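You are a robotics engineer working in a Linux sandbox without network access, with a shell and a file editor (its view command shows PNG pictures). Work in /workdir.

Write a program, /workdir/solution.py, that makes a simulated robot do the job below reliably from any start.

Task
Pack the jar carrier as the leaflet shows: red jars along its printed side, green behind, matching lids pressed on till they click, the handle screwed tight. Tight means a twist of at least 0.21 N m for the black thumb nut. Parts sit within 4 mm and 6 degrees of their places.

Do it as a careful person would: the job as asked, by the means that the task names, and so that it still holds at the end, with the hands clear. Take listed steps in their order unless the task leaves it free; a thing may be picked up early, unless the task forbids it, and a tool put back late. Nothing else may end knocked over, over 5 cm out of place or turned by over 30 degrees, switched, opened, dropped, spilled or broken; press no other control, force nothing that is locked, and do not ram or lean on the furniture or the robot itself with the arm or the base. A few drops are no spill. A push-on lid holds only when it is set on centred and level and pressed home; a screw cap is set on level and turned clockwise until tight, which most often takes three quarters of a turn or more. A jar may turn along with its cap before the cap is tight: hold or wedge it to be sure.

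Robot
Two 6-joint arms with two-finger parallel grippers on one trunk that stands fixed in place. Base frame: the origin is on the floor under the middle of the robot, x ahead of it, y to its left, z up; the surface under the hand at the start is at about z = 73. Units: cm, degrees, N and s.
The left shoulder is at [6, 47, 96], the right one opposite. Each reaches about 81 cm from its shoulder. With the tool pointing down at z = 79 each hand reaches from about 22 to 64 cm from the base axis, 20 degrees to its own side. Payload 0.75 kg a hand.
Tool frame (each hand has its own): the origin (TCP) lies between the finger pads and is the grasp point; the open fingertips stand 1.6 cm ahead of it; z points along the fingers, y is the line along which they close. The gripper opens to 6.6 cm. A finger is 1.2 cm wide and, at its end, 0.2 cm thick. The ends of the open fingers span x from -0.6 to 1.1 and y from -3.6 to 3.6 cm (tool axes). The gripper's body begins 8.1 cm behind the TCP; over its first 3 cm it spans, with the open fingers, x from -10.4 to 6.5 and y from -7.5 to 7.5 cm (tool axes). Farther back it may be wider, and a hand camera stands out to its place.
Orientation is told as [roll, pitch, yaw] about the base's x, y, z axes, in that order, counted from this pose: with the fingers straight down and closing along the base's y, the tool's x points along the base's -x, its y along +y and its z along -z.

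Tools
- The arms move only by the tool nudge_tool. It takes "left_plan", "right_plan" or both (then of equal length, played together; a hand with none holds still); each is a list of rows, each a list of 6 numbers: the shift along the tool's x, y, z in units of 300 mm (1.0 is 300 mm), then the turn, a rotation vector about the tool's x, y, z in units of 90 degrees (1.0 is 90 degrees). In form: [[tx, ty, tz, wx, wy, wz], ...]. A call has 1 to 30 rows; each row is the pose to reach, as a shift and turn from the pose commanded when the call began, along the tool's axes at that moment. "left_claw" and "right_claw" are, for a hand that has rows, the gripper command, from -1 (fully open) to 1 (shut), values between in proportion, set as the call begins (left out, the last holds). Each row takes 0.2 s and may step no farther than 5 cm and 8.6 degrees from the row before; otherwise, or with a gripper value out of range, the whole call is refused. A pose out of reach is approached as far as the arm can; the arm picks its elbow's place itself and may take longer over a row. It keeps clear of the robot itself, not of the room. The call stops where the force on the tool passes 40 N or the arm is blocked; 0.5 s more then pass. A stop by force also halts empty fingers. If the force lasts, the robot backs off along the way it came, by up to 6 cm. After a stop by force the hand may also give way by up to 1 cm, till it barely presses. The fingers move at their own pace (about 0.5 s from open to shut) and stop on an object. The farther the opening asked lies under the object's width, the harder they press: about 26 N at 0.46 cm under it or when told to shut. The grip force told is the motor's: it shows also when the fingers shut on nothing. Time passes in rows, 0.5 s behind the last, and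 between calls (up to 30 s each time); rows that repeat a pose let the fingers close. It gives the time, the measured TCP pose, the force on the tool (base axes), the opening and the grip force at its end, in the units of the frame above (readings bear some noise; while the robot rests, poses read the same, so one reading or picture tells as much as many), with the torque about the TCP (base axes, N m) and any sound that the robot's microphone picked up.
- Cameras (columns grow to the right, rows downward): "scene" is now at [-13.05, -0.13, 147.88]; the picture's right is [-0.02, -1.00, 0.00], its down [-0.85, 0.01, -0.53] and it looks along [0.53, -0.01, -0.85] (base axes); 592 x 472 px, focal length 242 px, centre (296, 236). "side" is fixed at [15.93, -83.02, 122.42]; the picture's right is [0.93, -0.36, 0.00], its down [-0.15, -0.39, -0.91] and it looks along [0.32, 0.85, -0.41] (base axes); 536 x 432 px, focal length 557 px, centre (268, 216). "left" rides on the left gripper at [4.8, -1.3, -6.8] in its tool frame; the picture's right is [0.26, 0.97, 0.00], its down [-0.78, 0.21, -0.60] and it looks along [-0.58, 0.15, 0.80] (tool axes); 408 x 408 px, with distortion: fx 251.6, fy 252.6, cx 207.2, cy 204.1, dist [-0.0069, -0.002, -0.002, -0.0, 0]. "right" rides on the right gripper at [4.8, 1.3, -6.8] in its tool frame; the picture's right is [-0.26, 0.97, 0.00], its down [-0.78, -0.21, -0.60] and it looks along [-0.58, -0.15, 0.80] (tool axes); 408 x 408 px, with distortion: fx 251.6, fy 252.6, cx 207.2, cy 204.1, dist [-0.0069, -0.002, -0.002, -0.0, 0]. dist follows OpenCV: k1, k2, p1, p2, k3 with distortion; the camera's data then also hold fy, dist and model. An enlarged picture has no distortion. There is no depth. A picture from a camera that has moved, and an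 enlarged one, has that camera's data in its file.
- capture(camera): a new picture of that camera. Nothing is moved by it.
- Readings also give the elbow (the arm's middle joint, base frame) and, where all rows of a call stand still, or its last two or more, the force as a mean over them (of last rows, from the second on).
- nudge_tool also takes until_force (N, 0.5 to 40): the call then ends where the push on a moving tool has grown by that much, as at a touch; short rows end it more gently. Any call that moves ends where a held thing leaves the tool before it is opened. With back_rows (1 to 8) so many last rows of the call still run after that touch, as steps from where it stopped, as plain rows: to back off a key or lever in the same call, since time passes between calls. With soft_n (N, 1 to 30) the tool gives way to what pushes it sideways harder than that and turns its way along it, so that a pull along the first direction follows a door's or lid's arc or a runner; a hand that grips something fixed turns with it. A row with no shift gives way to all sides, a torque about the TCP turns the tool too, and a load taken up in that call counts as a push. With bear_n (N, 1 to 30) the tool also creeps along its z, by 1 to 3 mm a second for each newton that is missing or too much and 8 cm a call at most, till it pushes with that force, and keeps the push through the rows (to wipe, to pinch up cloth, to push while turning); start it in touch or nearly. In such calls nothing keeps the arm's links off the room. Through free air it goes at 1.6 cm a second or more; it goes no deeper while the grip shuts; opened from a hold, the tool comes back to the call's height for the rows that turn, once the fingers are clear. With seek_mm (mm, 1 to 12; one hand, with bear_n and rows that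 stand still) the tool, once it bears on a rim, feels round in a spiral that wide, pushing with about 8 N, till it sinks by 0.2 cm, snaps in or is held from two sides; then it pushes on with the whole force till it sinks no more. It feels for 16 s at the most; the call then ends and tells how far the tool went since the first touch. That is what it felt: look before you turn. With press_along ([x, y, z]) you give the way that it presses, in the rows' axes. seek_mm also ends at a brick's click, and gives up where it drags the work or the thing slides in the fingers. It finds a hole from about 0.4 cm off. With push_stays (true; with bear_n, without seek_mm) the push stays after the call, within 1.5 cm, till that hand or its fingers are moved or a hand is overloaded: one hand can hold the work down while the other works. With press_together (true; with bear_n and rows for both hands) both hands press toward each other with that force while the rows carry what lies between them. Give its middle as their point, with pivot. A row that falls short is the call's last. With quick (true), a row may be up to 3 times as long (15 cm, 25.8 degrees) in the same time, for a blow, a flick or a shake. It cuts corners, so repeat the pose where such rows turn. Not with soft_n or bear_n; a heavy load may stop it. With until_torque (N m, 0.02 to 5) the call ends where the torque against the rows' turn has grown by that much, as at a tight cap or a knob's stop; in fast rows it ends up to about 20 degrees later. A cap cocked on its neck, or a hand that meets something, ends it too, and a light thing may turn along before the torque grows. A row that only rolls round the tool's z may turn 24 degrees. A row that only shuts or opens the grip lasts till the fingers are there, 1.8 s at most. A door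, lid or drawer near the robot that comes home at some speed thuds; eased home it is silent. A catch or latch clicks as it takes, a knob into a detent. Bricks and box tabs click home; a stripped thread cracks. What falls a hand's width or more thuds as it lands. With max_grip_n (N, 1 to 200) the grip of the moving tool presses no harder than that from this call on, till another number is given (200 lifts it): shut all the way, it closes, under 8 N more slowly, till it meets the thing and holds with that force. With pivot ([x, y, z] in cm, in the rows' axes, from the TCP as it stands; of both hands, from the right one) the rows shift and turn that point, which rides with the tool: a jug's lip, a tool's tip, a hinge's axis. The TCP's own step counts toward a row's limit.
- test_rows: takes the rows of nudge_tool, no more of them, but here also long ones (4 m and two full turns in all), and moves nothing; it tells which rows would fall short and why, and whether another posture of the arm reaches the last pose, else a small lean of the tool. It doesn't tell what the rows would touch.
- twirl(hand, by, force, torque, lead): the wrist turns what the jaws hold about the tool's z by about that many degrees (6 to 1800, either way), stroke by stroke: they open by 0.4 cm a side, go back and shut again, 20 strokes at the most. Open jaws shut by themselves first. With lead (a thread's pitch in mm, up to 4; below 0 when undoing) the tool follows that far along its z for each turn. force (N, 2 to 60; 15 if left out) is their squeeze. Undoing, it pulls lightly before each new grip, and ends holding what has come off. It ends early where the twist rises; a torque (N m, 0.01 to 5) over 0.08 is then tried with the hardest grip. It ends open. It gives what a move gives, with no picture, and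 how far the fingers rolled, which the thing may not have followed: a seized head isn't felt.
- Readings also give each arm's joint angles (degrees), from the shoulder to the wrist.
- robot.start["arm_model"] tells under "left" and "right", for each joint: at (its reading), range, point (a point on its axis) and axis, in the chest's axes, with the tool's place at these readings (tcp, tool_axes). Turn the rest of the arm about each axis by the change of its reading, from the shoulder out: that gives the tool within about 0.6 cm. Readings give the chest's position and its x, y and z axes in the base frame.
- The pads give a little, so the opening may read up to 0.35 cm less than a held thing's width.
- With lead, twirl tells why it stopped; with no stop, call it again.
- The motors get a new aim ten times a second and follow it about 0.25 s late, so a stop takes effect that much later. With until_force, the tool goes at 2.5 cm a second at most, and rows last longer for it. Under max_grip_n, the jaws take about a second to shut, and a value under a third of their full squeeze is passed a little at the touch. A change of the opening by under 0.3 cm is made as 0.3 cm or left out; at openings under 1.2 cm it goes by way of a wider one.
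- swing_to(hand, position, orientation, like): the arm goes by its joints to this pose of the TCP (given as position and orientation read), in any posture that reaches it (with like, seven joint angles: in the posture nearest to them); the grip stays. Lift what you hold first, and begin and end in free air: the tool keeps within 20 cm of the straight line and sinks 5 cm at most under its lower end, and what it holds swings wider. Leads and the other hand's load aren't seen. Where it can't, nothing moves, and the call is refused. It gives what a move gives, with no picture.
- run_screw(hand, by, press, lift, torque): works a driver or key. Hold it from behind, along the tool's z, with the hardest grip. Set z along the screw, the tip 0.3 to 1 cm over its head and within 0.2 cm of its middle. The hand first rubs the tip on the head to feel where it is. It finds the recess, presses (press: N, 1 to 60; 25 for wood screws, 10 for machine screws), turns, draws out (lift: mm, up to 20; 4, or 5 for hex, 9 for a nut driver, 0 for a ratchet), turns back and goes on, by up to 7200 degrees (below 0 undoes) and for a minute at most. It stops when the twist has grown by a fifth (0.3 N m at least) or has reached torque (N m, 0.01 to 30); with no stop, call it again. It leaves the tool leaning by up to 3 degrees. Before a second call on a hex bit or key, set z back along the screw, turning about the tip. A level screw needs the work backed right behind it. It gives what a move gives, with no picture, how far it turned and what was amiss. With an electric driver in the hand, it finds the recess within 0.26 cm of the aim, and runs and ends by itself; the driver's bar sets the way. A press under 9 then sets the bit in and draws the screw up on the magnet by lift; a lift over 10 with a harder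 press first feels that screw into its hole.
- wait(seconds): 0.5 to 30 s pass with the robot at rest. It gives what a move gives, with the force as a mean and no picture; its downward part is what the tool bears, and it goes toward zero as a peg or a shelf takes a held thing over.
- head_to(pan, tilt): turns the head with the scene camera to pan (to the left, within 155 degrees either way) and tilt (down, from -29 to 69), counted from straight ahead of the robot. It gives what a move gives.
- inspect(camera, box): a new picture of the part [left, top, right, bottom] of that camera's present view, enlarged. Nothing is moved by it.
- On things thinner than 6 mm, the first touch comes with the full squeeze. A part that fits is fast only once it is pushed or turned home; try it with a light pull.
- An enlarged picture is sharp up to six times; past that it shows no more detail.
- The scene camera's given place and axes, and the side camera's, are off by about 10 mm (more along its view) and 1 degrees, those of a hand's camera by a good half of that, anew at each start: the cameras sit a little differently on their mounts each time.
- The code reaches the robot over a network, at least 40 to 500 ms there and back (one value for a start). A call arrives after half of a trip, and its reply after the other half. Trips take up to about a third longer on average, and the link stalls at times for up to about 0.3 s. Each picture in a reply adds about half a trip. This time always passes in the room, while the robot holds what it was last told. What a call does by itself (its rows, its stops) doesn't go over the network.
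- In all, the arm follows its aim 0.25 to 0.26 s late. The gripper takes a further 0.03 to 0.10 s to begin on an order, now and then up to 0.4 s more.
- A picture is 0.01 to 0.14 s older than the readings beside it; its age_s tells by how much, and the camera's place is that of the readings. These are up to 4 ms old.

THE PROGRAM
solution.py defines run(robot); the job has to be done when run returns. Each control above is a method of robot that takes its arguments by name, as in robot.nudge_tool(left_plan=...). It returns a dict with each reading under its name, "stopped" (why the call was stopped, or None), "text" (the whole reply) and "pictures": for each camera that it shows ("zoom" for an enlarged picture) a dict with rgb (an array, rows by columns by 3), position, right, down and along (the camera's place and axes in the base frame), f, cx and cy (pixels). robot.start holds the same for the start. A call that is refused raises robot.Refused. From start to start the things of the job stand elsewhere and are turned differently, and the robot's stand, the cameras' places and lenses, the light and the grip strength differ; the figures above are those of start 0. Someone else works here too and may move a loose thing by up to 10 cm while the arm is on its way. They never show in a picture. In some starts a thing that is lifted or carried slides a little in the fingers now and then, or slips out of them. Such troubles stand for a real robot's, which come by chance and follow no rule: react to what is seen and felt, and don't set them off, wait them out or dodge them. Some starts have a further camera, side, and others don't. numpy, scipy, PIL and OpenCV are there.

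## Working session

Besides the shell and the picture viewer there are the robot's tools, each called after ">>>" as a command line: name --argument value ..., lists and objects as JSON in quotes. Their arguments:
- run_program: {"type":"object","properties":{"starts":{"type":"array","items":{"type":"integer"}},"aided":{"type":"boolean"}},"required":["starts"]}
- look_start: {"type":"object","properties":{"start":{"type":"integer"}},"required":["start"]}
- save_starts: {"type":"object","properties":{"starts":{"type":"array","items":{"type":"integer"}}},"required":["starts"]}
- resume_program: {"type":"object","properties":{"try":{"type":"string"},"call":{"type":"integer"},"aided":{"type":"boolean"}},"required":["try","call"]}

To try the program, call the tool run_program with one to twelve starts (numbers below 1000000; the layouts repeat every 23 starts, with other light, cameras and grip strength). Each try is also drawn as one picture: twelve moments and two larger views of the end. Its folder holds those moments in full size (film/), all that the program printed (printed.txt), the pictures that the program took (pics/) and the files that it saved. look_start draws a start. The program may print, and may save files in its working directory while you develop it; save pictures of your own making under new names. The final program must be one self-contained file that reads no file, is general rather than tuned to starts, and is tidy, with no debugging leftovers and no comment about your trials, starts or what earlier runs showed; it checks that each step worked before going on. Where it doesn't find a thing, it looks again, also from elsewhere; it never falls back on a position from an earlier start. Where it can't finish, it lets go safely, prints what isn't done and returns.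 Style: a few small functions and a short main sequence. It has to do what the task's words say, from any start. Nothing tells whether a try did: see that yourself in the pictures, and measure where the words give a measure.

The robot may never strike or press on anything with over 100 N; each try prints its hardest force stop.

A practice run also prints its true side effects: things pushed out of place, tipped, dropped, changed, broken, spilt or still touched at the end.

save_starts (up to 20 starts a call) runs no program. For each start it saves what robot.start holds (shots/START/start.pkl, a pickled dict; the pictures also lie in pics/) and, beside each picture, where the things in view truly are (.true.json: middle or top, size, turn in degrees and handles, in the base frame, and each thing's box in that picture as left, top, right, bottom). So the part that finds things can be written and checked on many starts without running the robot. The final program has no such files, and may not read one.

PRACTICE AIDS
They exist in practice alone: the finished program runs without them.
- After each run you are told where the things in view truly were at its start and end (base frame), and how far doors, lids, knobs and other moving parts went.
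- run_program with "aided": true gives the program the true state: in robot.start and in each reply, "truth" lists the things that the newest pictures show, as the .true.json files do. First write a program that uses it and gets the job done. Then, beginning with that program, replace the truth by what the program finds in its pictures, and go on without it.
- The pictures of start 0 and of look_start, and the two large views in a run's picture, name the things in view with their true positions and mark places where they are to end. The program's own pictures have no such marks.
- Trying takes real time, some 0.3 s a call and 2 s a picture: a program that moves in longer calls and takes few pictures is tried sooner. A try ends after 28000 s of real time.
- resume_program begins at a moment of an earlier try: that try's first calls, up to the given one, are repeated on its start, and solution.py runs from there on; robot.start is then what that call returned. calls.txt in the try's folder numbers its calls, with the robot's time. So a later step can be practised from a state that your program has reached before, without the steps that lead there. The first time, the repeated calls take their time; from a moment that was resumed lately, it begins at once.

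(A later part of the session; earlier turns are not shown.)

```bash
cd /workdir; cat src/a_geometry.py src/b_shapes.py
```

```text
"""Packs the jar carrier as its leaflet shows. Lengths are in cm, angles in degrees."""
import contextlib
import functools
import itertools
from collections import namedtuple

import cv2
import numpy as np
from scipy.spatial import ConvexHull
from scipy.spatial.transform import Rotation

TABLE = 73.0
SIDE = {"left": 1, "right": -1}
inv = np.linalg.inv
norm = np.linalg.norm


# ---------------------------------------------------------------- frames

def frame(position=(0, 0, 0), rotation=np.eye(3)):
    pose = np.eye(4)
    pose[:3, 3], pose[:3, :3] = position, rotation
    return pose


def shift(x=0.0, y=0.0, z=0.0):
    return frame((x, y, z))


def turn(axis, angle):
    i, j = {"x": (1, 2), "y": (2, 0), "z": (0, 1)}[axis]
    c, s = np.cos(np.radians(angle)), np.sin(np.radians(angle))
    pose = np.eye(4)
    pose[[i, i, j, j], [i, j, i, j]] = c, -s, s, c
    return pose


def standing(x, y, yaw=0.0, z=TABLE):
    return shift(x, y, z) @ turn("z", yaw)


def yaw_of(pose):
    return np.degrees(np.arctan2(pose[1, 0], pose[0, 0]))


def tilt_of(pose):
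    return np.degrees(np.arccos(np.clip(pose[2, 2], -1, 1)))


def twist(vector):
    """The pose for a shift and a rotation vector in radians."""
    return frame(vector[:3], cv2.Rodrigues(np.asarray(vector[3:], float))[0])


def untwist(pose):
    return np.r_[pose[:3, 3], Rotation.from_matrix(pose[:3, :3]).as_rotvec()]


def adjoint(pose):
    """Carries a small twist from the axes of `pose` into those of its parent."""
    rotation, matrix = pose[:3, :3], np.zeros((6, 6))
    matrix[:3, :3] = matrix[3:, 3:] = rotation
    matrix[:3, 3:] = np.cross(pose[:3, 3], rotation.T).T
    return matrix


def apply(pose, points):
    """Moves points by one pose, or by each of a stack of poses."""
    moved = np.asarray(points) @ np.swapaxes(pose[..., :3, :3], -1, -2)
    return moved + (pose[:3, 3] if pose.ndim == 2 else pose[..., None, :3, 3])


def spread(cm, degrees):
    """The covariance of a small twist with these deviations along and about the axes."""
    return np.diag(np.r_[np.broadcast_to(cm, 3), np.radians(np.broadcast_to(degrees, 3))] ** 2)


# ---------------------------------------------------------------- arm kinematics

UPPER_ARM, FOREARM, WRIST = 30.594, 30.0, 20.0
JOINT_AXES = "zyyxyx"
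LINKS = (0, UPPER_ARM, FOREARM, 0, 0, WRIST)
DOWN = turn("y", 180)


def shoulder(hand):
    return np.array([6.0, 47.0 * SIDE[hand], 96.0])


def tool_at(position, orientation):
    return frame(position, Rotation.from_euler("xyz", orientation, degrees=True).as_matrix()) @ DOWN


def joint_frames(hand, joints):
    """The frame of each joint, and last that of the tool."""
    pose, frames = frame(shoulder(hand)), []
    for axis, angle, link in zip(JOINT_AXES, joints, LINKS):
        frames.append(pose @ turn(axis, angle))
        pose = frames[-1] @ shift(link)
    return frames + [pose @ turn("y", 90)]


def wrist_reach(hand, tool):
    """From the shoulder to the wrist's centre, for one tool pose or a stack of them."""
    return tool[..., :3, 3] - WRIST * tool[..., :3, 2] - shoulder(hand)


def joints_for(hand, tool):
    wrist = wrist_reach(hand, tool)
    length = norm(wrist)
    elbow = np.arccos(np.clip((length ** 2 - UPPER_ARM ** 2 - FOREARM ** 2) / (2 * UPPER_ARM * FOREARM), -1, 1))
    lift = np.arcsin(wrist[2] / length) + np.arctan2(FOREARM * np.sin(elbow), UPPER_ARM + FOREARM * np.cos(elbow))
    arm = np.degrees([np.arctan2(wrist[1], wrist[0]), -lift, elbow])
    rest = turn("y", -arm[1] - arm[2]) @ turn("z", -arm[0]) @ tool @ turn("y", -90)
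    return np.r_[arm, Rotation.from_matrix(rest[:3, :3]).as_euler("XYX", degrees=True)]


# ---------------------------------------------------------------- shapes

def ring(radius, z, count, x=0.0, y=0.0):
    """Points round a level circle, each with its tangent."""
    angle = np.arange(count) * 2 * np.pi / count
    c, s = np.cos(angle), np.sin(angle)
    return np.c_[x + radius * c, y + radius * s, z + 0 * c, -s, c, 0 * c]


def line(start, end, step=0.5):
    """Points along a straight edge, each with its tangent."""
    start, along = np.array(start, float), np.subtract(end, start)
    count = max(2, int(norm(along) / step))
    share = (np.arange(count)[:, None] + 0.5) / count
    return np.c_[start + share * along, np.tile(along / norm(along), (count, 1))]


class Solid:
    """A convex solid. A round one keeps its axis and radius as `tube`."""

    def __init__(self, corners, edges=None, tube=None):
        self.corners, self.edges, self.tube = np.array(corners, float), edges, tube
        self.planes = np.unique(ConvexHull(self.corners).equations.round(5), axis=0)
        self.low, self.high = self.corners.min(0), self.corners.max(0)

    def gaps(self, points):
        """How far the points are from this solid and from the room under it."""
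        radius = self.tube[1] if self.tube else 0.0
        aside = np.maximum(self.low + radius - points, points - self.high + radius)[:, :2].clip(0)
        return np.hypot((norm(aside, axis=1) - radius).clip(0), (points[:, 2] - self.high[2]).clip(0))

    def holds(self, points):
        return (points @ self.planes[:, :3].T + self.planes[:, 3]).max(1) < 0

    def hides(self, eye, points):
        height = points @ self.planes[:, :3].T + self.planes[:, 3] + 0.02
        rate = (eye - points) @ self.planes[:, :3].T
        cut = -height / np.where(np.abs(rate) < 1e-9, 1e-9, rate)
        return np.where(rate < -1e-9, cut, 0).max(1).clip(0) < np.where(rate >= -1e-9, cut, 1).min(1).clip(None, 1)


def block(x, y, z):
    corners = np.array(list(itertools.product(x, y, z)), float)
    pairs = [(i, i | bit) for i in range(8) for bit in (1, 2, 4) if not i & bit]
    return Solid(corners, np.vstack([line(corners[i], corners[j]) for i, j in pairs]))


def rod(radius, z, y=0.0, rims=None):
    corners = np.vstack([ring(radius, level, 16, y=y)[:, :3] for level in z])
    edges = [ring(radius, level, int(12 + 12 * radius), y=y) for level in (z if rims is None else rims)]
    return Solid(corners, np.vstack([np.zeros((0, 6))] + edges), (y, radius, *z))


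def skin(corners, step):
    """Points about a step apart all over the convex hull of these corners."""
    points = []
    for triangle in corners[ConvexHull(corners).simplices]:
        count = int(2 * norm(triangle - np.roll(triangle, 1, 0), axis=1).max() / step) + 1
        shares = [(i, j, count - i - j) for i in range(count + 1) for j in range(count + 1 - i)]
        points.append(np.array(shares) @ triangle / count)
    points = np.vstack([corners] + points)
    return points[np.unique(np.floor(points / step), axis=0, return_index=True)[1]]


class Shape:
    """Solids, the edges that they show, and spots on top where their paint is tested."""

    def __init__(self, solids, paint, spots, marks=()):
        self.solids, self.paint, self.spots = solids, paint, np.array(spots, float)[:, :3]
        self.corners = np.vstack([solid.corners for solid in solids])
        self.height = self.corners[:, 2].max()
        self.round = all(solid.tube for solid in solids)
        edges = [s.edges if s.tube else s.edges[self.creased(s.edges)] for s in solids]
        self.edges = np.vstack(edges + list(marks))
        self.skin = np.vstack([self.corners] + [skin(solid.corners, 0.8) for solid in solids])
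        self.radius = norm(self.corners[:, :2], axis=1).max()

    def rims(self):
        """The edges of blocks that lie on the whole's convex hull, each with the normals of its two faces,
        ordered so that the edge's normal in a picture points outward when the first one faces the camera."""
        hull, rims = ConvexHull(self.corners).equations, []
        for solid in (solid for solid in self.solids if not solid.tube):
            for edge in solid.edges[self.creased(solid.edges)]:
                if (hull[:, :3] @ edge[:3] + hull[:, 3]).max() > -0.01:
                    first, second = solid.planes[np.abs(solid.planes @ np.r_[edge[:3], 1]) < 1e-3, :3]
                    rims.append(np.r_[edge[:3], np.cross(first, second), first, second])
        return np.array(rims)

    def creased(self, edges):
        """False where two blocks meet flush."""
        probes = np.array(list(itertools.product((-0.03, 0.03), repeat=3)))
        filled = sum(np.any([s.holds(edges[:, :3] + probe) for s in self.solids], 0) for probe in probes)
        return filled % 4 != 0

    def outline(self, eye):
        """The edges, with the flanks of round parts as they lie when seen from `eye`."""
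        edges = [self.edges]
        for y, radius, low, high in (solid.tube for solid in self.solids if solid.tube):
            toward = np.arctan2(eye[1] - y, eye[0])
            half = np.arccos(radius / max(np.hypot(eye[0], eye[1] - y), radius))
            for angle in (toward - half, toward + half) if half > 0.2 else ():
                u, v = radius * np.cos(angle), y + radius * np.sin(angle)
                edges.append(line((u, v, low), (u, v, high), 0.35))
        return np.vstack(edges)


FLOOR, WALL_TOP, POST_TOP, STUD_TOP, STUD_Y = 0.6, 4.5, 11.8, 14.95, 10.55
CELL_X, CELL_Y, DIVIDER_HEIGHT, JAR_TOP, LID_SEAT, HANDLE_TOP = 3.3, 6.6, 3.6, 6.55, 5.6, POST_TOP + 1.6


def carrier_shape():
    solids = [block((-7.15, 7.15), (-11.45, 11.45), (0, FLOOR))]
    for s in (-1, 1):
        solids += [block((6.35 * s, 7.15 * s), (-11.45, 11.45), (FLOOR, WALL_TOP)),
                   block((-6.35, 6.35), (9.65 * s, 11.45 * s), (FLOOR, WALL_TOP)),
                   block((-1.1, 1.1), (9.65 * s, 11.45 * s), (WALL_TOP, POST_TOP)),
                   rod(0.4, (POST_TOP, STUD_TOP), y=STUD_Y * s, rims=())]
    return Shape(solids, "wood", [(x, y, 2) for x in (-6, 0, 6) for y in (-10.5, -5, 0, 5, 10.5)])


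def divider_shape(half, notches, notch_z):
    marks = [line((x, y + side, notch_z[0]), (x, y + side, notch_z[1]), 0.3)
             for x in (-0.25, 0.25) for y in notches for side in (-0.3, 0.3)]
    spots = [(0, y, z) for y in np.linspace(1 - half, half - 1, 6) for z in (2.2, 3.2)]
    return Shape([block((-0.25, 0.25), (-half, half), (0, DIVIDER_HEIGHT))], "wood", spots, marks)


RACK_SLOTS = (-3.5, 0.0, 3.5)
SHAPES = {
    "carrier": carrier_shape(),
    "long divider": divider_shape(9.55, (-CELL_X, CELL_X), (1.8, 3.0)),
    "short divider": divider_shape(6.25, (0,), (0.6, 1.8)),
    "rack": Shape([block((-4.75, 4.75), (-5, 5), (0, 1.4))], "wood",
                  [(x, y, 1.4) for x in (-4, -1.7, 1.7, 4) for y in (-4, 0, 4)]),
    "handle": Shape([block((-1.1, 1.1), (-12, 12), (0, 1.6))], "wood", line((0, -12, 1.3), (0, 12, 1.3), 2),
                    [ring(0.45, 1.6, 14, y=y) for y in (-STUD_Y, STUD_Y)]),
    "jar": Shape([rod(2.5, (0.2, 5.0), rims=(0.2, 1.5, 4.6)), rod(2.22, (5.0, JAR_TOP), rims=(JAR_TOP,))],
                 "pale", ring(1.4, JAR_TOP, 8)),
    "lid": Shape([rod(2.6, (0, 1.4))], "bright", ring(1.8, 1.4, 8)),
    "nut": Shape([rod(1.47, (0.6, 1.8)), rod(1.0, (0, 0.6), rims=(0,))], "black", ring(0.9, 1.8, 8),
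                 [ring(0.33, 1.8, 10)]),
}
RACKED = [(kind, shift(x, 0, 0.6)) for kind, x in zip(("short divider", "short divider", "long divider"), RACK_SLOTS)]
FULL_RACK = Shape(SHAPES["rack"].solids + [block(*(np.sort(apply(place, SHAPES[kind].corners), 0)[[0, -1]].T))
                                           for kind, place in RACKED], "wood",
                  np.vstack([apply(place, SHAPES[kind].spots[1::2]) for kind, place in RACKED]))
LABEL = np.vstack([ring(2.5, z, 20)[:, :3] for z in (1.8, 2.5, 3.3, 4.3)])

TIP, PAD_X = 1.6, 0.15
FINGER = np.array([(0.634, 0, TIP), (0.634, 0.217, TIP), (-0.333, 0.217, TIP), (-0.333, 0, TIP),
                   (2.45, 0.544, -4), (1.768, 2.638, -4), (-1.768, 2.638, -4), (-2.319, 0.544, -4)])


def finger_corners(width, side):
    return (FINGER + (0, width / 2, 0)) * (1, side, 1)


def box_corners(x, y, z):
    return np.array(list(itertools.product(x, y, z)), float)


def gripper_hulls(hand, width):
    """The corners of the gripper's convex parts in the tool's frame, the two fingers first."""
    camera_y = -1.3 * SIDE[hand]
    return [finger_corners(width, -1), finger_corners(width, 1),
            box_corners((-2.6, 2.8), (-width / 2 - 2.7, -width / 2 - 0.5), (-8.1, -4)),
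            box_corners((-2.6, 2.8), (width / 2 + 0.5, width / 2 + 2.7), (-8.1, -4)),
            box_corners((-2.3, 2.3), (-7.6, 7.6), (-11.5, -8.1)),
            box_corners((-3.8, 3.8), (-4, 4), (-11.5, -8.1)),
            box_corners((3.8, 6.6), (camera_y - 1.1, camera_y + 1.1), (-9.4, -6.6)),
            box_corners((-10.5, -2.5), (-2.4, 2.4), (-14, -8.5)),
            box_corners((-3.3, 3.3), (-3.3, 3.3), (-23, -11.5))]


LINK_HULL = box_corners((-4, 33), (-3.7, 3.7), (-3.7, 5))
```

```bash
cd /workdir; cat src/f_arm.py src/g_job.py
```

```text
# ---------------------------------------------------------------- moving an arm

SAG = np.array([0.0, -1.3, -0.65, 0.0, 0.0, 0.0])
FRICTION = np.array([0.27, 0.5, 0.3, 0.06, 0.03, 0.2])
PARKS = {hand: ([30, 38 * side, 100], [0, -40, -62 * side]) for hand, side in SIDE.items()}


class Trouble(Exception):
    """Something did not go as planned."""


class Arm:
    """Brings the tool to true poses, leading each joint's command by its sag and friction."""

    def __init__(self, robot, hand):
        self.robot, self.hand, self.name = robot, hand, hand.name
        self.sag, self.drag, self.command = SAG.copy(), np.zeros(6), hand.read
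        self.parked, self.load, self.reply = False, None, robot.start

    @property
    def pose(self):
        return self.hand.tool.pose

    def reading(self, name):
        return self.reply[f"{self.name}_{name}"]

    def call(self, tool, **arguments):
        self.reply = getattr(self.robot, tool)(**arguments)
        self.hand.take(self.reply)
        return self.reply

    def swing_to_park(self):
        position, orientation = PARKS[self.name]
        self.call("swing_to", hand=self.name, position=position, orientation=orientation)
        self.command, self.sag, self.drag, self.parked = tool_at(position, orientation), SAG.copy(), np.zeros(6), True

    def commands_for(self, poses):
        commands, turned = [], self.hand.angles
        for angles in map(self.hand.angles_for, poses):
            moving = np.abs(angles - turned) > 0.04
            self.drag, turned = np.where(moving, np.sign(angles - turned), self.drag), np.where(moving, angles, turned)
            command = joint_frames(self.name, angles + self.sag + FRICTION * self.drag)[-1]
            last = commands[-1] if commands else self.command
            change = untwist(inv(last) @ command)
            count = int(max(norm(change[:3]) / 4.8, np.degrees(norm(change[3:])) / 8.2)) + 1
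            commands += [last @ twist(change * (k + 1) / count) for k in range(count)]
        return commands

    def send(self, commands, opening=None, **options):
        """Plays the commands, in as many calls as it takes. Tells why it stopped, if it did."""
        if opening is not None:
            options[self.name + "_claw"] = float(np.clip(1 - opening / 3.3, -1, 1))
        for first in range(0, len(commands), 30):
            chunk = commands[first:first + 30]
            rows = [(untwist(inv(self.command) @ command) / np.repeat((30, np.pi / 2), 3)).tolist() for command in chunk]
            self.call("nudge_tool", **{self.name + "_plan": rows}, **options)
            self.command, self.parked = chunk[-1], False
            if self.reply["stopped"] or "bear_n" in options:
                self.lose_command()
            if self.reply["stopped"]:
                break
        return self.reply["stopped"]

    def lose_command(self):
        """After a call that moved the command by itself, it is taken to be where the joints would rest."""
        self.drag = np.zeros(6)
        self.command = joint_frames(self.name, self.hand.angles + self.sag)[-1]

    def move(self, *legs, opening=None, **options):
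        """Goes along legs of poses, with a short halt after each."""
        stopped = self.send(self.commands_for([pose for leg in legs for pose in leg + leg[-1:]]), opening, **options)
        if stopped:
            raise Trouble(stopped)

    def learn_sag(self):
        self.sag = joints_for(self.name, self.command) - self.hand.angles - FRICTION * self.drag

    def error(self, pose, lever=3.0):
        change = untwist(inv(pose) @ self.pose)
        return np.hypot(norm(change[:3]), lever * norm(change[3:]))

    def settle(self, pose, tolerance=0.06, lever=3.0):
        """Corrects the tool's pose in free air."""
        for _ in range(5):
            self.learn_sag()
            if self.error(pose, lever) < tolerance:
                break
            self.move(sweep(self.name, self.pose, pose, 0.7))

    def straight(self, pose, step=0.6, **options):
        self.move(sweep(self.name, self.pose, pose, step), **options)

    def grip(self, opening):
        self.send([self.command] * 3, opening)

# ---------------------------------------------------------------- the job

HALVES, WHOLE = ((30, 76, -4, 44), (30, 76, -44, 4)), (30, 76, -44, 44)
ENTRIES = {"long divider": POST_TOP - FLOOR, "short divider": WALL_TOP - FLOOR, "jar": WALL_TOP - FLOOR,
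           "lid": 1.2, "handle": STUD_TOP - POST_TOP, "nut": STUD_TOP - HANDLE_TOP}


class Packer:
    def __init__(self, robot):
        self.robot, self.world = robot, World(robot.start)
        self.planner = Planner(self.world)
        self.arms = {name: Arm(robot, hand) for name, hand in self.world.hands.items()}
        self.done = []

    # ---- looking

    def scene_view(self, area):
        corners = box_corners(area[:2], area[2:], (TABLE, TABLE + 9))
        pixels = self.overview.project(corners).clip(0, self.overview.free.shape[::-1])
        box = [int(value) for value in (*pixels.min(0), *pixels.max(0))]
        view = View(self.robot.inspect(camera="scene", box=box)["pictures"]["zoom"], self.world.scene)
        self.world.mask_robot(view)
        return view

    def hand_view(self, arm):
        view = arm.hand.view(self.robot.capture(camera=arm.name)["pictures"][arm.name])
        self.world.mask_robot(view)
        return view

    def first_look(self):
        self.robot.head_to(pan=0, tilt=48)
        for arm in self.arms.values():
            arm.swing_to_park()
        picture = self.robot.capture(camera="scene")["pictures"]["scene"]
        self.world.scene.put(camera_pose(picture), SCENE_DOUBT)
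        self.overview = View(picture, self.world.scene)
        halves, whole = [self.scene_view(area) for area in HALVES], self.scene_view(WHOLE)
        self.world.level_camera(halves)
        self.world.survey(halves, whole)
        for arm in self.arms.values():
            view = arm.hand.view(self.robot.capture(camera=arm.name)["pictures"][arm.name])
            arm.hand.calibrate_mount(view)
            self.world.mask_robot(view)
            self.world.track([view], [])
        self.world.map_ground(whole)

    def look(self, arm, things, scene=False):
        """Fits the belief to the hand's picture, and to one from the head if asked. Gives the supports."""
        for thing in things:
            thing.loosen()
        support = {}
        if scene:
            x, y = arm.pose[:2, 3]
            support = self.world.track([self.scene_view((x - 14, x + 14, y - 17, y + 17))], things)
        for thing, value in self.world.track([self.hand_view(arm)], things).items():
            support[thing] = max(value, support.get(thing, 0))
        return support

    # ---- moving things

    def travel(self, arm, pose, opening=None):
        other = next(other for other in self.arms.values() if other is not arm)
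        self.park(other)
        self.go(arm, pose, opening)

    def go(self, arm, pose, opening=None):
        width = max(arm.hand.width, opening or 0)
        arm.move(*self.planner.route(arm.name, arm.pose, pose, width, arm.load, 2.5 if arm.load else 4.0), opening=opening)

    def park(self, arm):
        if not arm.parked:
            self.go(arm, tool_at(*PARKS[arm.name]))
            arm.parked = True

    def approach(self, arm, thing, plan):
        """Brings the open fingers round a thing."""
        grasp = inv(thing.pose) @ plan.source @ plan.grasp.tool
        above = shift(0, 0, (WALL_TOP if thing.kind == "carrier" else thing.shape.height) - grasp[2, 3] + TIP + 1.8)
        self.travel(arm, within_reach(arm.name, above @ thing.pose @ grasp), min(6.6, plan.grasp.width + 1.4))
        if self.look(arm, [thing], scene=True).get(thing, 0) < 0.5:
            raise Trouble(f"the {thing} is not where it was")
        arm.settle(within_reach(arm.name, above @ thing.pose @ grasp), 0.12)
        arm.straight(shift(0, 0, 0.5) @ thing.pose @ grasp)
        self.look(arm, [thing])
        arm.learn_sag()
        arm.straight(thing.pose @ grasp)
        arm.settle(thing.pose @ grasp, 0.1)
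        return grasp

    def pick(self, arm, thing, plan):
        grasp = self.approach(arm, thing, plan)
        x, _, z, _, pitch, _ = untwist(inv(arm.pose) @ thing.pose @ grasp)
        arm.grip(0)
        if abs(arm.hand.width + 0.15 - plan.grasp.width) > 0.5:
            raise Trouble(f"the fingers did not close on the {thing}")
        thing.hold(arm.hand, twist((x, 0, z, 0, pitch, 0)) @ inv(grasp))
        arm.load = thing

    def release(self, arm, parent):
        thing, arm.load = arm.load, None
        thing.set_down(parent)
        arm.grip(min(6.6, arm.hand.width + 1.0))
        rise = thing.pose[2, 3] + thing.shape.height + TIP + 1.5 - arm.pose[2, 3]
        arm.straight(within_reach(arm.name, shift(0, 0, min(rise, 5.5)) @ arm.pose), 0.8)
        return self.look(arm, [thing], scene=True).get(thing, 0)

    def tool_for(self, arm, goal, height=0.0):
        """The tool's pose that puts the load so high over the goal."""
        return within_reach(arm.name, shift(0, 0, height) @ goal @ inv(arm.load.local))

    def line_up(self, arm, base, place, height, scene):
        """Holds the load over its place, as exactly as the pictures tell."""
        thing = arm.load
        for _ in range(3):
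            support = self.look(arm, [thing, base] if base else [thing], scene)
            tool = self.tool_for(arm, base.pose @ place if base else place, height)
            error, scene = arm.error(tool, thing.shape.radius), False
            arm.settle(tool, 0.05, thing.shape.radius)
            if error < 0.25:
                break

    def put_on_table(self, arm, goal):
        self.travel(arm, self.tool_for(arm, goal, 2.0))
        self.line_up(arm, None, goal, 2.0, False)
        arm.straight(self.tool_for(arm, goal, -0.1), 0.4)
        self.release(arm, None)

    def insert(self, arm, base, place):
        thing = arm.load
        height = ENTRIES[thing.kind]
        self.travel(arm, self.tool_for(arm, base.pose @ place, height + 2.0))
        self.line_up(arm, base, place, height + 2.0, True)
        arm.straight(self.tool_for(arm, base.pose @ place, height + 0.5), 0.4)
        self.line_up(arm, base, place, height + 0.5, False)
        if thing.kind == "long divider":
            arm.straight(self.tool_for(arm, base.pose @ place, 4.6), 0.5)
            self.line_up(arm, base, place, 4.6, True)
        self.seat(arm, base, place)
        self.release(arm, base)

    def seat(self, arm, base, place):
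        arm.straight(self.tool_for(arm, base.pose @ place, -0.1), 0.4)

    def set_aside(self, thing, goal, hand, reserved=()):
        plan = self.planner.via_table(thing, goal, hand, reserved)
        if plan.cost >= NEVER:
            raise Trouble(f"no room for the {thing}")
        self.pick(self.arms[plan.hand], thing, plan)
        self.put_on_table(self.arms[plan.hand], plan.goal)

    def loose(self, step):
        return [t for t in self.world.known(step.kind) if t.colour == step.colour and not t.packed]

    def draw_carrier(self, steps):
        """Slides the carrier to where these steps can be reached, after clearing its way."""
        carrier, planner = self.world.carrier, self.planner
        now = planner.strain(carrier.pose[None], steps)[0]
        for cost, pose, blockers in itertools.islice(planner.work_poses(steps), 12):
            if cost > now - 2:
                return False
            with supposing(carrier, carrier.pose, blockers):
                plan = planner.direct(carrier, pose)
            with supposing(carrier, pose, blockers):
                ready = steps[0].kind not in dict(RACKED) or any(
                    planner.direct(thing, pose @ steps[0].place).cost < NEVER for thing in self.loose(steps[0]))
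            if plan.cost < NEVER and ready:
                break
        else:
            return False
        reserved = [(carrier.shape, way) for way in planner.slide([pose])[0]]
        for thing in blockers:
            usual = {"jar": "left", "lid": "right"}.get(thing.kind) or self.nut_hand(thing)
            self.set_aside(thing, None, usual, reserved)
        self.pull(pose)
        return True

    def pull(self, pose):
        carrier = self.world.carrier
        plan = self.planner.direct(carrier, pose)
        arm = self.arms[plan.hand]
        self.approach(arm, carrier, plan)
        arm.grip(0)
        way = sweep(arm.name, arm.pose, pose @ inv(carrier.pose) @ arm.pose, 0.5)
        grasp = inv(carrier.pose) @ arm.pose
        arm.move(way)
        moved = arm.pose @ inv(grasp)
        carrier.put(standing(*moved[:2, 3], yaw_of(moved)), on_table(0.5, 2))
        arm.grip(plan.grasp.width + 1.4)
        arm.straight(within_reach(arm.name, shift(0, 0, 4) @ arm.pose))
        self.look(arm, [carrier], scene=True)

    def nut_hand(self, nut):
        other = next((thing for thing in self.world.known("nut") if thing is not nut), nut)
        return "left" if nut.pose[1, 3] > other.pose[1, 3] else "right"

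    def pack(self, step):
        carrier = self.world.carrier
        goal = carrier.pose @ step.place
        for _ in range(3):
            plan, thing = min(((self.planner.direct(thing, goal), thing) for thing in self.loose(step)),
                              key=lambda pair: pair[0].cost)
            if plan.cost < 16:
                break
            thing = min(self.loose(step), key=lambda thing: norm(thing.pose[:3, 3] - shoulder(step.hand)))
            self.set_aside(thing, goal, step.hand)
        arm = self.arms[plan.hand]
        self.pick(arm, thing, plan)
        base = carrier
        if step.kind == "lid":
            base = min(self.world.known("jar"), key=lambda jar: norm(jar.pose[:3, 3] - goal[:3, 3]))
            place = shift(0, 0, LID_SEAT) @ frame(rotation=(inv(base.pose) @ plan.goal)[:3, :3])
        else:
            place = inv(carrier.pose) @ plan.goal
        self.insert(arm, base, place)
        thing.packed = True


def run(robot):
    packer = Packer(robot)
    packer.first_look()
    for number, step in enumerate(STEPS):
        if number in (0, 3):
            packer.draw_carrier(STEPS[number:])
        packer.pack(step)
```

```bash
cd /workdir; cat src/c_vision.py
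```

```text
# ---------------------------------------------------------------- what is believed about poses

class Belief:
    """One Gaussian over the small pose errors of all cameras, joints and things."""

    def __init__(self):
        self.mean, self.cov = np.zeros(0), np.zeros((0, 0))

    def new_slot(self):
        self.mean, self.cov = np.pad(self.mean, (0, 6)), np.pad(self.cov, (0, 6))
        return slice(len(self.mean) - 6, len(self.mean))


class Node:
    """A frame that lies at `base` in its parent's frame, give or take an error that is estimated."""

    def __init__(self, belief, parent, base, doubt):
        self.belief, self.slot = belief, belief.new_slot()
        self.attach(parent, base, doubt)

    def attach(self, parent, base, doubt):
        self.parent, self.base = parent, base
        self.fade(0.0, doubt)

    def put(self, pose, doubt, parent=None):
        self.attach(parent, pose if parent is None else inv(parent.pose) @ pose, doubt)

    def fade(self, keep, doubt):
        """Keeps only that share of what is known of the error, and adds fresh doubt."""
        self.belief.mean[self.slot] *= keep
        self.belief.cov[self.slot] *= keep
        self.belief.cov[:, self.slot] *= keep
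        self.belief.cov[self.slot, self.slot] += doubt

    @property
    def local(self):
        return self.base @ twist(self.belief.mean[self.slot])

    @property
    def pose(self):
        return self.local if self.parent is None else self.parent.pose @ self.local

    def chain(self):
        return [self] if self.parent is None else self.parent.chain() + [self]

    def jacobian(self):
        matrix, pose = np.zeros((6, len(self.belief.mean))), np.eye(4)
        for node in self.chain():
            pose = pose @ node.local
            matrix[:, node.slot] = adjoint(pose)
        return matrix

    def relative_jacobian(self, other):
        """How the errors move this node against the other one, in this node's axes."""
        return adjoint(inv(self.pose)) @ (self.jacobian() - other.jacobian())


IN_HAND = spread((0.25, 0.06, 0.25), (0.8, 4, 0.8))


class Thing(Node):
    """A part of the job. `holder` is the hand that holds it, if one does."""

    def __init__(self, belief, kind):
        super().__init__(belief, None, np.eye(4), np.zeros((6, 6)))
        self.kind, self.shape = kind, SHAPES[kind]
        self.redness, self.lost, self.packed, self.holder = 0.0, False, False, None

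    @property
    def colour(self):
        return "" if self.kind not in ("jar", "lid") else "red" if self.redness > 0 else "green"

    def __repr__(self):
        return f"{self.colour} {self.kind}".strip()

    def play(self):
        """How the thing may shift unseen, in the fingers or on what it stands on."""
        if self.holder:
            carry = adjoint(inv(self.local))
            return carry @ IN_HAND @ carry.T
        return on_table(0.25, 0 if self.shape.round else 1.2)

    def loosen(self):
        self.fade(1.0, self.play() / 9)

    def hold(self, hand, local):
        self.holder, self.base = hand, local
        self.attach(hand.tool, local, np.zeros((6, 6)))
        self.fade(0.0, self.play() / 4)

    def set_down(self, parent):
        """Takes the thing to be standing level where it is let go."""
        pose, self.holder = self.pose, None
        self.put(standing(*pose[:2, 3], yaw_of(pose), pose[2, 3] if parent else TABLE), self.play(), parent)
        if parent:
            self.fade(1.0, spread((0, 0, 0.15), (1, 1, 0)))


def on_table(cm, degrees):
    return spread((cm, cm, 0.01), (0.02, 0.02, degrees))


# ---------------------------------------------------------------- pictures

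def ramp(value, low, high):
    return np.clip((value - low) / (high - low), 0, 1)


def thinned(rows, count):
    return rows[np.linspace(0, len(rows) - 1, min(count, len(rows))).astype(int)]


def camera_pose(picture):
    axes = np.array([picture["right"], picture["down"], picture["along"]]).T
    return frame(picture["position"], Rotation.from_matrix(axes).as_matrix())


class View:
    """An undistorted picture. `free` is false where the robot or the picture's border is in the way."""

    def __init__(self, picture, camera):
        self.camera, self.f, self.rgb = camera, picture["f"], picture["rgb"]
        self.centre = np.array([picture["cx"], picture["cy"]]) - 0.5
        if "dist" in picture:
            lens, ideal = (np.array([[self.f, 0, self.centre[0]], [0, fy, self.centre[1]], [0, 0, 1]])
                           for fy in (picture["fy"], self.f))
            maps = cv2.initUndistortRectifyMap(lens, np.array(picture["dist"]), None, ideal,
                                               self.rgb.shape[1::-1], cv2.CV_32FC1)
            self.rgb = cv2.remap(self.rgb, *maps, cv2.INTER_CUBIC, borderMode=cv2.BORDER_REPLICATE)
        self.image = np.log(cv2.GaussianBlur(self.rgb.astype(np.float32), (0, 0), 0.6) + 25)
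        self.free = np.pad(np.ones(np.subtract(self.rgb.shape[:2], 8), bool), 4)
        self.ridges, self.paints = None, None

    def pixels(self, seen):
        """Projects points that are given in the camera's frame."""
        return self.f * seen[..., :2] / np.maximum(seen[..., 2:], 0.01) + self.centre

    def project(self, points):
        return self.pixels(apply(inv(self.camera.pose), points))

    def at(self, layer, pixels):
        index = np.rint(pixels).astype(int)
        return layer[index[..., 1].clip(0, layer.shape[0] - 1), index[..., 0].clip(0, layer.shape[1] - 1)]

    def cover(self, hulls, margin):
        """A mask of the convex hulls of these sets of corners, widened by so many cm."""
        mask = np.zeros(self.free.shape, np.uint8)
        for seen in (apply(inv(self.camera.pose), corners) for corners in hulls):
            if seen[:, 2].min() > 1:
                outline = cv2.convexHull(self.pixels(seen).astype(np.int32))
                cv2.fillConvexPoly(mask, outline, 1)
                cv2.polylines(mask, [outline], True, 1, int(2 * margin * self.f / seen[:, 2].max()) + 1)
        return mask > 0

    def trace(self, relative, edges):
        """Edge points in the camera's frame, and the edges' normals in the picture."""
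        seen = apply(relative, edges[:, :3])
        along = edges[:, 3:6] @ np.swapaxes(relative[..., :3, :3], -1, -2)
        tangent = along[..., :2] * seen[..., 2:] - seen[..., :2] * along[..., 2:]
        return seen, tangent[..., ::-1] * (-1, 1) / (norm(tangent, axis=-1, keepdims=True) + 1e-9)

    def nearest_edges(self, pixels, normals, window):
        """How far along each normal the picture shows an edge, and how clearly (0 to 1)."""
        across, along = np.arange(-window - 1.5, window + 1.51, 0.5), np.linspace(-2.5, 2.5, 5)
        strip = (pixels[:, None, None] + normals[:, None, None] * across[:, None, None]
                 + (normals[:, ::-1] * (1, -1))[:, None, None] * along[:, None]).astype(np.float32)
        profile = cv2.remap(self.image, strip.reshape(len(pixels), -1, 2), None, cv2.INTER_LINEAR,
                            borderMode=cv2.BORDER_REPLICATE).reshape(len(pixels), len(across), 5, 3).mean(2)
        slope = norm(profile[:, 2:] - profile[:, :-2], axis=2)
        before, here, after, across = slope[:, :-2], slope[:, 1:-1], slope[:, 2:], across[2:-2]
        peak = (here >= before) & (here > after) & (here > 0.025)
        merit = peak * np.minimum(here, 0.25) * np.exp(-0.85 * (across / window) ** 2)
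        best = np.arange(len(pixels)), merit.argmax(1)
        fraction = (before - after)[best] / np.minimum((before - 2 * here + after)[best], -1e-6)
        return across[best[1]] + 0.25 * fraction.clip(-1, 1), peak[best] * np.minimum(here[best] / 0.08, 1)

    def edge_scores(self, relatives, edges, count=120):
        """How well the edges meet the picture's, for each of many poses in the camera's frame."""
        if self.ridges is None:
            dx, dy = (cv2.Sobel(self.image, cv2.CV_32F, *order) / 8 for order in ((1, 0), (0, 1)))
            total = np.sqrt((dx ** 2 + dy ** 2).sum(2)) + 1e-4
            slopes = (norm(dx * np.cos(a) + dy * np.sin(a), axis=2) for a in np.arange(12) * np.pi / 12)
            layers = ((np.tanh(slope / 0.1) * (slope / total) ** 8).astype(np.float32) for slope in slopes)
            self.ridges = np.dstack([(cv2.GaussianBlur(layer, (0, 0), 2) - cv2.GaussianBlur(layer, (0, 0), 6))
                                     * self.free for layer in layers])
        edges, scores = thinned(edges, count), []
        for chunk in np.array_split(relatives, len(relatives) // 1500 + 1):
            seen, normals = self.trace(chunk, edges)
            index = np.rint(self.pixels(seen)).astype(int).clip(0, np.subtract(self.free.shape[::-1], 1))
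            slant = np.rint(np.arctan2(normals[..., 1], normals[..., 0]) * 12 / np.pi).astype(int) % 12
            scores.append(self.ridges[index[..., 1], index[..., 0], slant].mean(1))
        return np.concatenate(scores)

    def learn_paints(self, bare):
        """Grades every pixel by its colour against the table's, which shows at the pixels `bare`."""
        light = np.log(cv2.GaussianBlur(self.rgb.astype(np.float32), (0, 0), 0.8) + 6)
        red, green, blue = np.moveaxis(light - np.median(self.at(light, bare), axis=0), 2, 0)
        warmth, tint = red - blue, red - green - 0.6 * (green - blue)
        paints = {"red": ramp(red - green, 0.3, 0.5), "warmth": warmth.clip(-0.45, 0.6),
                  "green": ramp(green - red, 0.35, 0.55) * ramp(green - blue, -0.3, -0.15)}
        grey = ramp(-warmth, 0.05, 0.18) * (1 - paints["green"])
        paints.update(bright=paints["red"] + paints["green"], pale=grey * ramp(green, -0.15, 0.15),
                      black=grey * ramp(-green, -0.1, 0.15))
        paints["table"] = (ramp(-np.abs(tint), -0.16, -0.11) * ramp(-np.abs(warmth), -0.6, -0.5)
                           * (1 - ramp(-warmth, 0.1, 0.2) * ramp(green, 0.2, 0.35)))
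        self.paints = paints

    def warm_rims(self, relatives, edges, gap):
        """For each pose, the share of the outline that is warmer in hue inside than outside."""
        warmth, scores = cv2.GaussianBlur(self.paints["warmth"], (0, 0), gap / 2), []
        for chunk in np.array_split(relatives, len(relatives) // 2000 + 1):
            seen, normals = self.trace(chunk, edges)
            facing = [(edges[:, k:k + 3] @ np.swapaxes(chunk[:, :3, :3], 1, 2) * seen).sum(2) < 0 for k in (6, 9)]
            outward = facing[0].astype(int) - facing[1]
            pixels, step = self.pixels(seen), gap * normals * outward[..., None]
            rise = ramp(self.at(warmth, pixels - step) - self.at(warmth, pixels + step), 0.02, 0.09)
            scores.append((rise * self.at(self.free, pixels)).sum(1) / np.abs(outward).sum(1).clip(1))
        return np.concatenate(scores)


class Sight:
    """Edges of one body that a view should show, and how well it does."""

    def __init__(self, view, node, edges, share=1.0):
        self.view, self.node, self.edges, self.share, self.support = view, node, edges, share, 0.0

    def measure(self, pose, window):
        """The normal equations for a small twist of the body, in its own axes."""
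        relative = inv(self.view.camera.pose) @ pose
        seen, normals = self.view.trace(relative, self.edges)
        offsets, clearness = self.view.nearest_edges(self.view.pixels(seen), normals, window)
        self.support = np.mean(np.minimum(2 * clearness, 1) * (np.abs(offsets) < 1.0))
        scale = self.view.f / seen[:, 2:]
        pull = np.c_[normals, -(normals * seen[:, :2]).sum(1) / seen[:, 2]] * scale @ relative[:3, :3]
        rows = np.c_[pull, np.cross(self.edges[:, :3], pull)]
        weighted = rows * (0.8 * clearness / (1 + (offsets / (0.3 * window)) ** 2))[:, None]
        return weighted.T @ rows, weighted.T @ offsets

    def refine(self, pose, doubt, windows=(5, 4, 3, 2, 2)):
        """Fits this body alone, with the camera as it is believed to be."""
        error = np.zeros(6)
        for window in windows:
            matrix, vector = self.measure(pose @ twist(error), window)
            error = np.linalg.solve(np.eye(6) + doubt @ matrix, doubt @ (vector + matrix @ error))
        self.measure(pose @ twist(error), 2)
        return pose @ twist(error)


MODEL_DOUBT = spread(0.015, 0.1)


def fit_sights(belief, sights, prior, windows):
    """Moves the belief's mean to fit all sights at once. Gives the covariance that results."""
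    size = len(prior)
    for window in windows:
        total, pull = np.zeros((size, size)), np.zeros(size)
        for sight in sights:
            matrix, vector = sight.measure(sight.node.pose, window)
            moves = sight.node.relative_jacobian(sight.view.camera)
            soften = moves.T @ inv(np.eye(6) + matrix @ MODEL_DOUBT)
            total += soften @ matrix @ moves
            pull += soften @ vector
        cov = np.linalg.solve(np.eye(size) + belief.cov @ total, belief.cov)
        belief.mean = prior + cov @ (pull + total @ (belief.mean - prior))
    return (cov + cov.T) / 2


def steer(node, other, change):
    """Changes the belief's mean as little as may be, so that `node` makes this twist against `other`."""
    moves = node.relative_jacobian(other)
    gain = node.belief.cov @ moves.T
    node.belief.mean = node.belief.mean + gain @ np.linalg.solve(moves @ gain + spread(0.02, 0.02), change)


def steps(reach, step):
    count = int(reach / step + 0.5)
    return np.arange(-count, count + 1) * step


def twists_from(vectors):
    poses = np.tile(np.eye(4), (len(vectors), 1, 1))
    poses[:, :3, 3], poses[:, :3, :3] = vectors[:, :3], Rotation.from_rotvec(vectors[:, 3:]).as_matrix()
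    return poses


def twists(*axes):
    """The poses for all combinations of values along and about the six axes (cm, degrees)."""
    grid = np.stack(np.meshgrid(*axes, indexing="ij"), -1).reshape(-1, 6)
    return twists_from(np.c_[grid[:, :3], np.radians(grid[:, 3:])])
```

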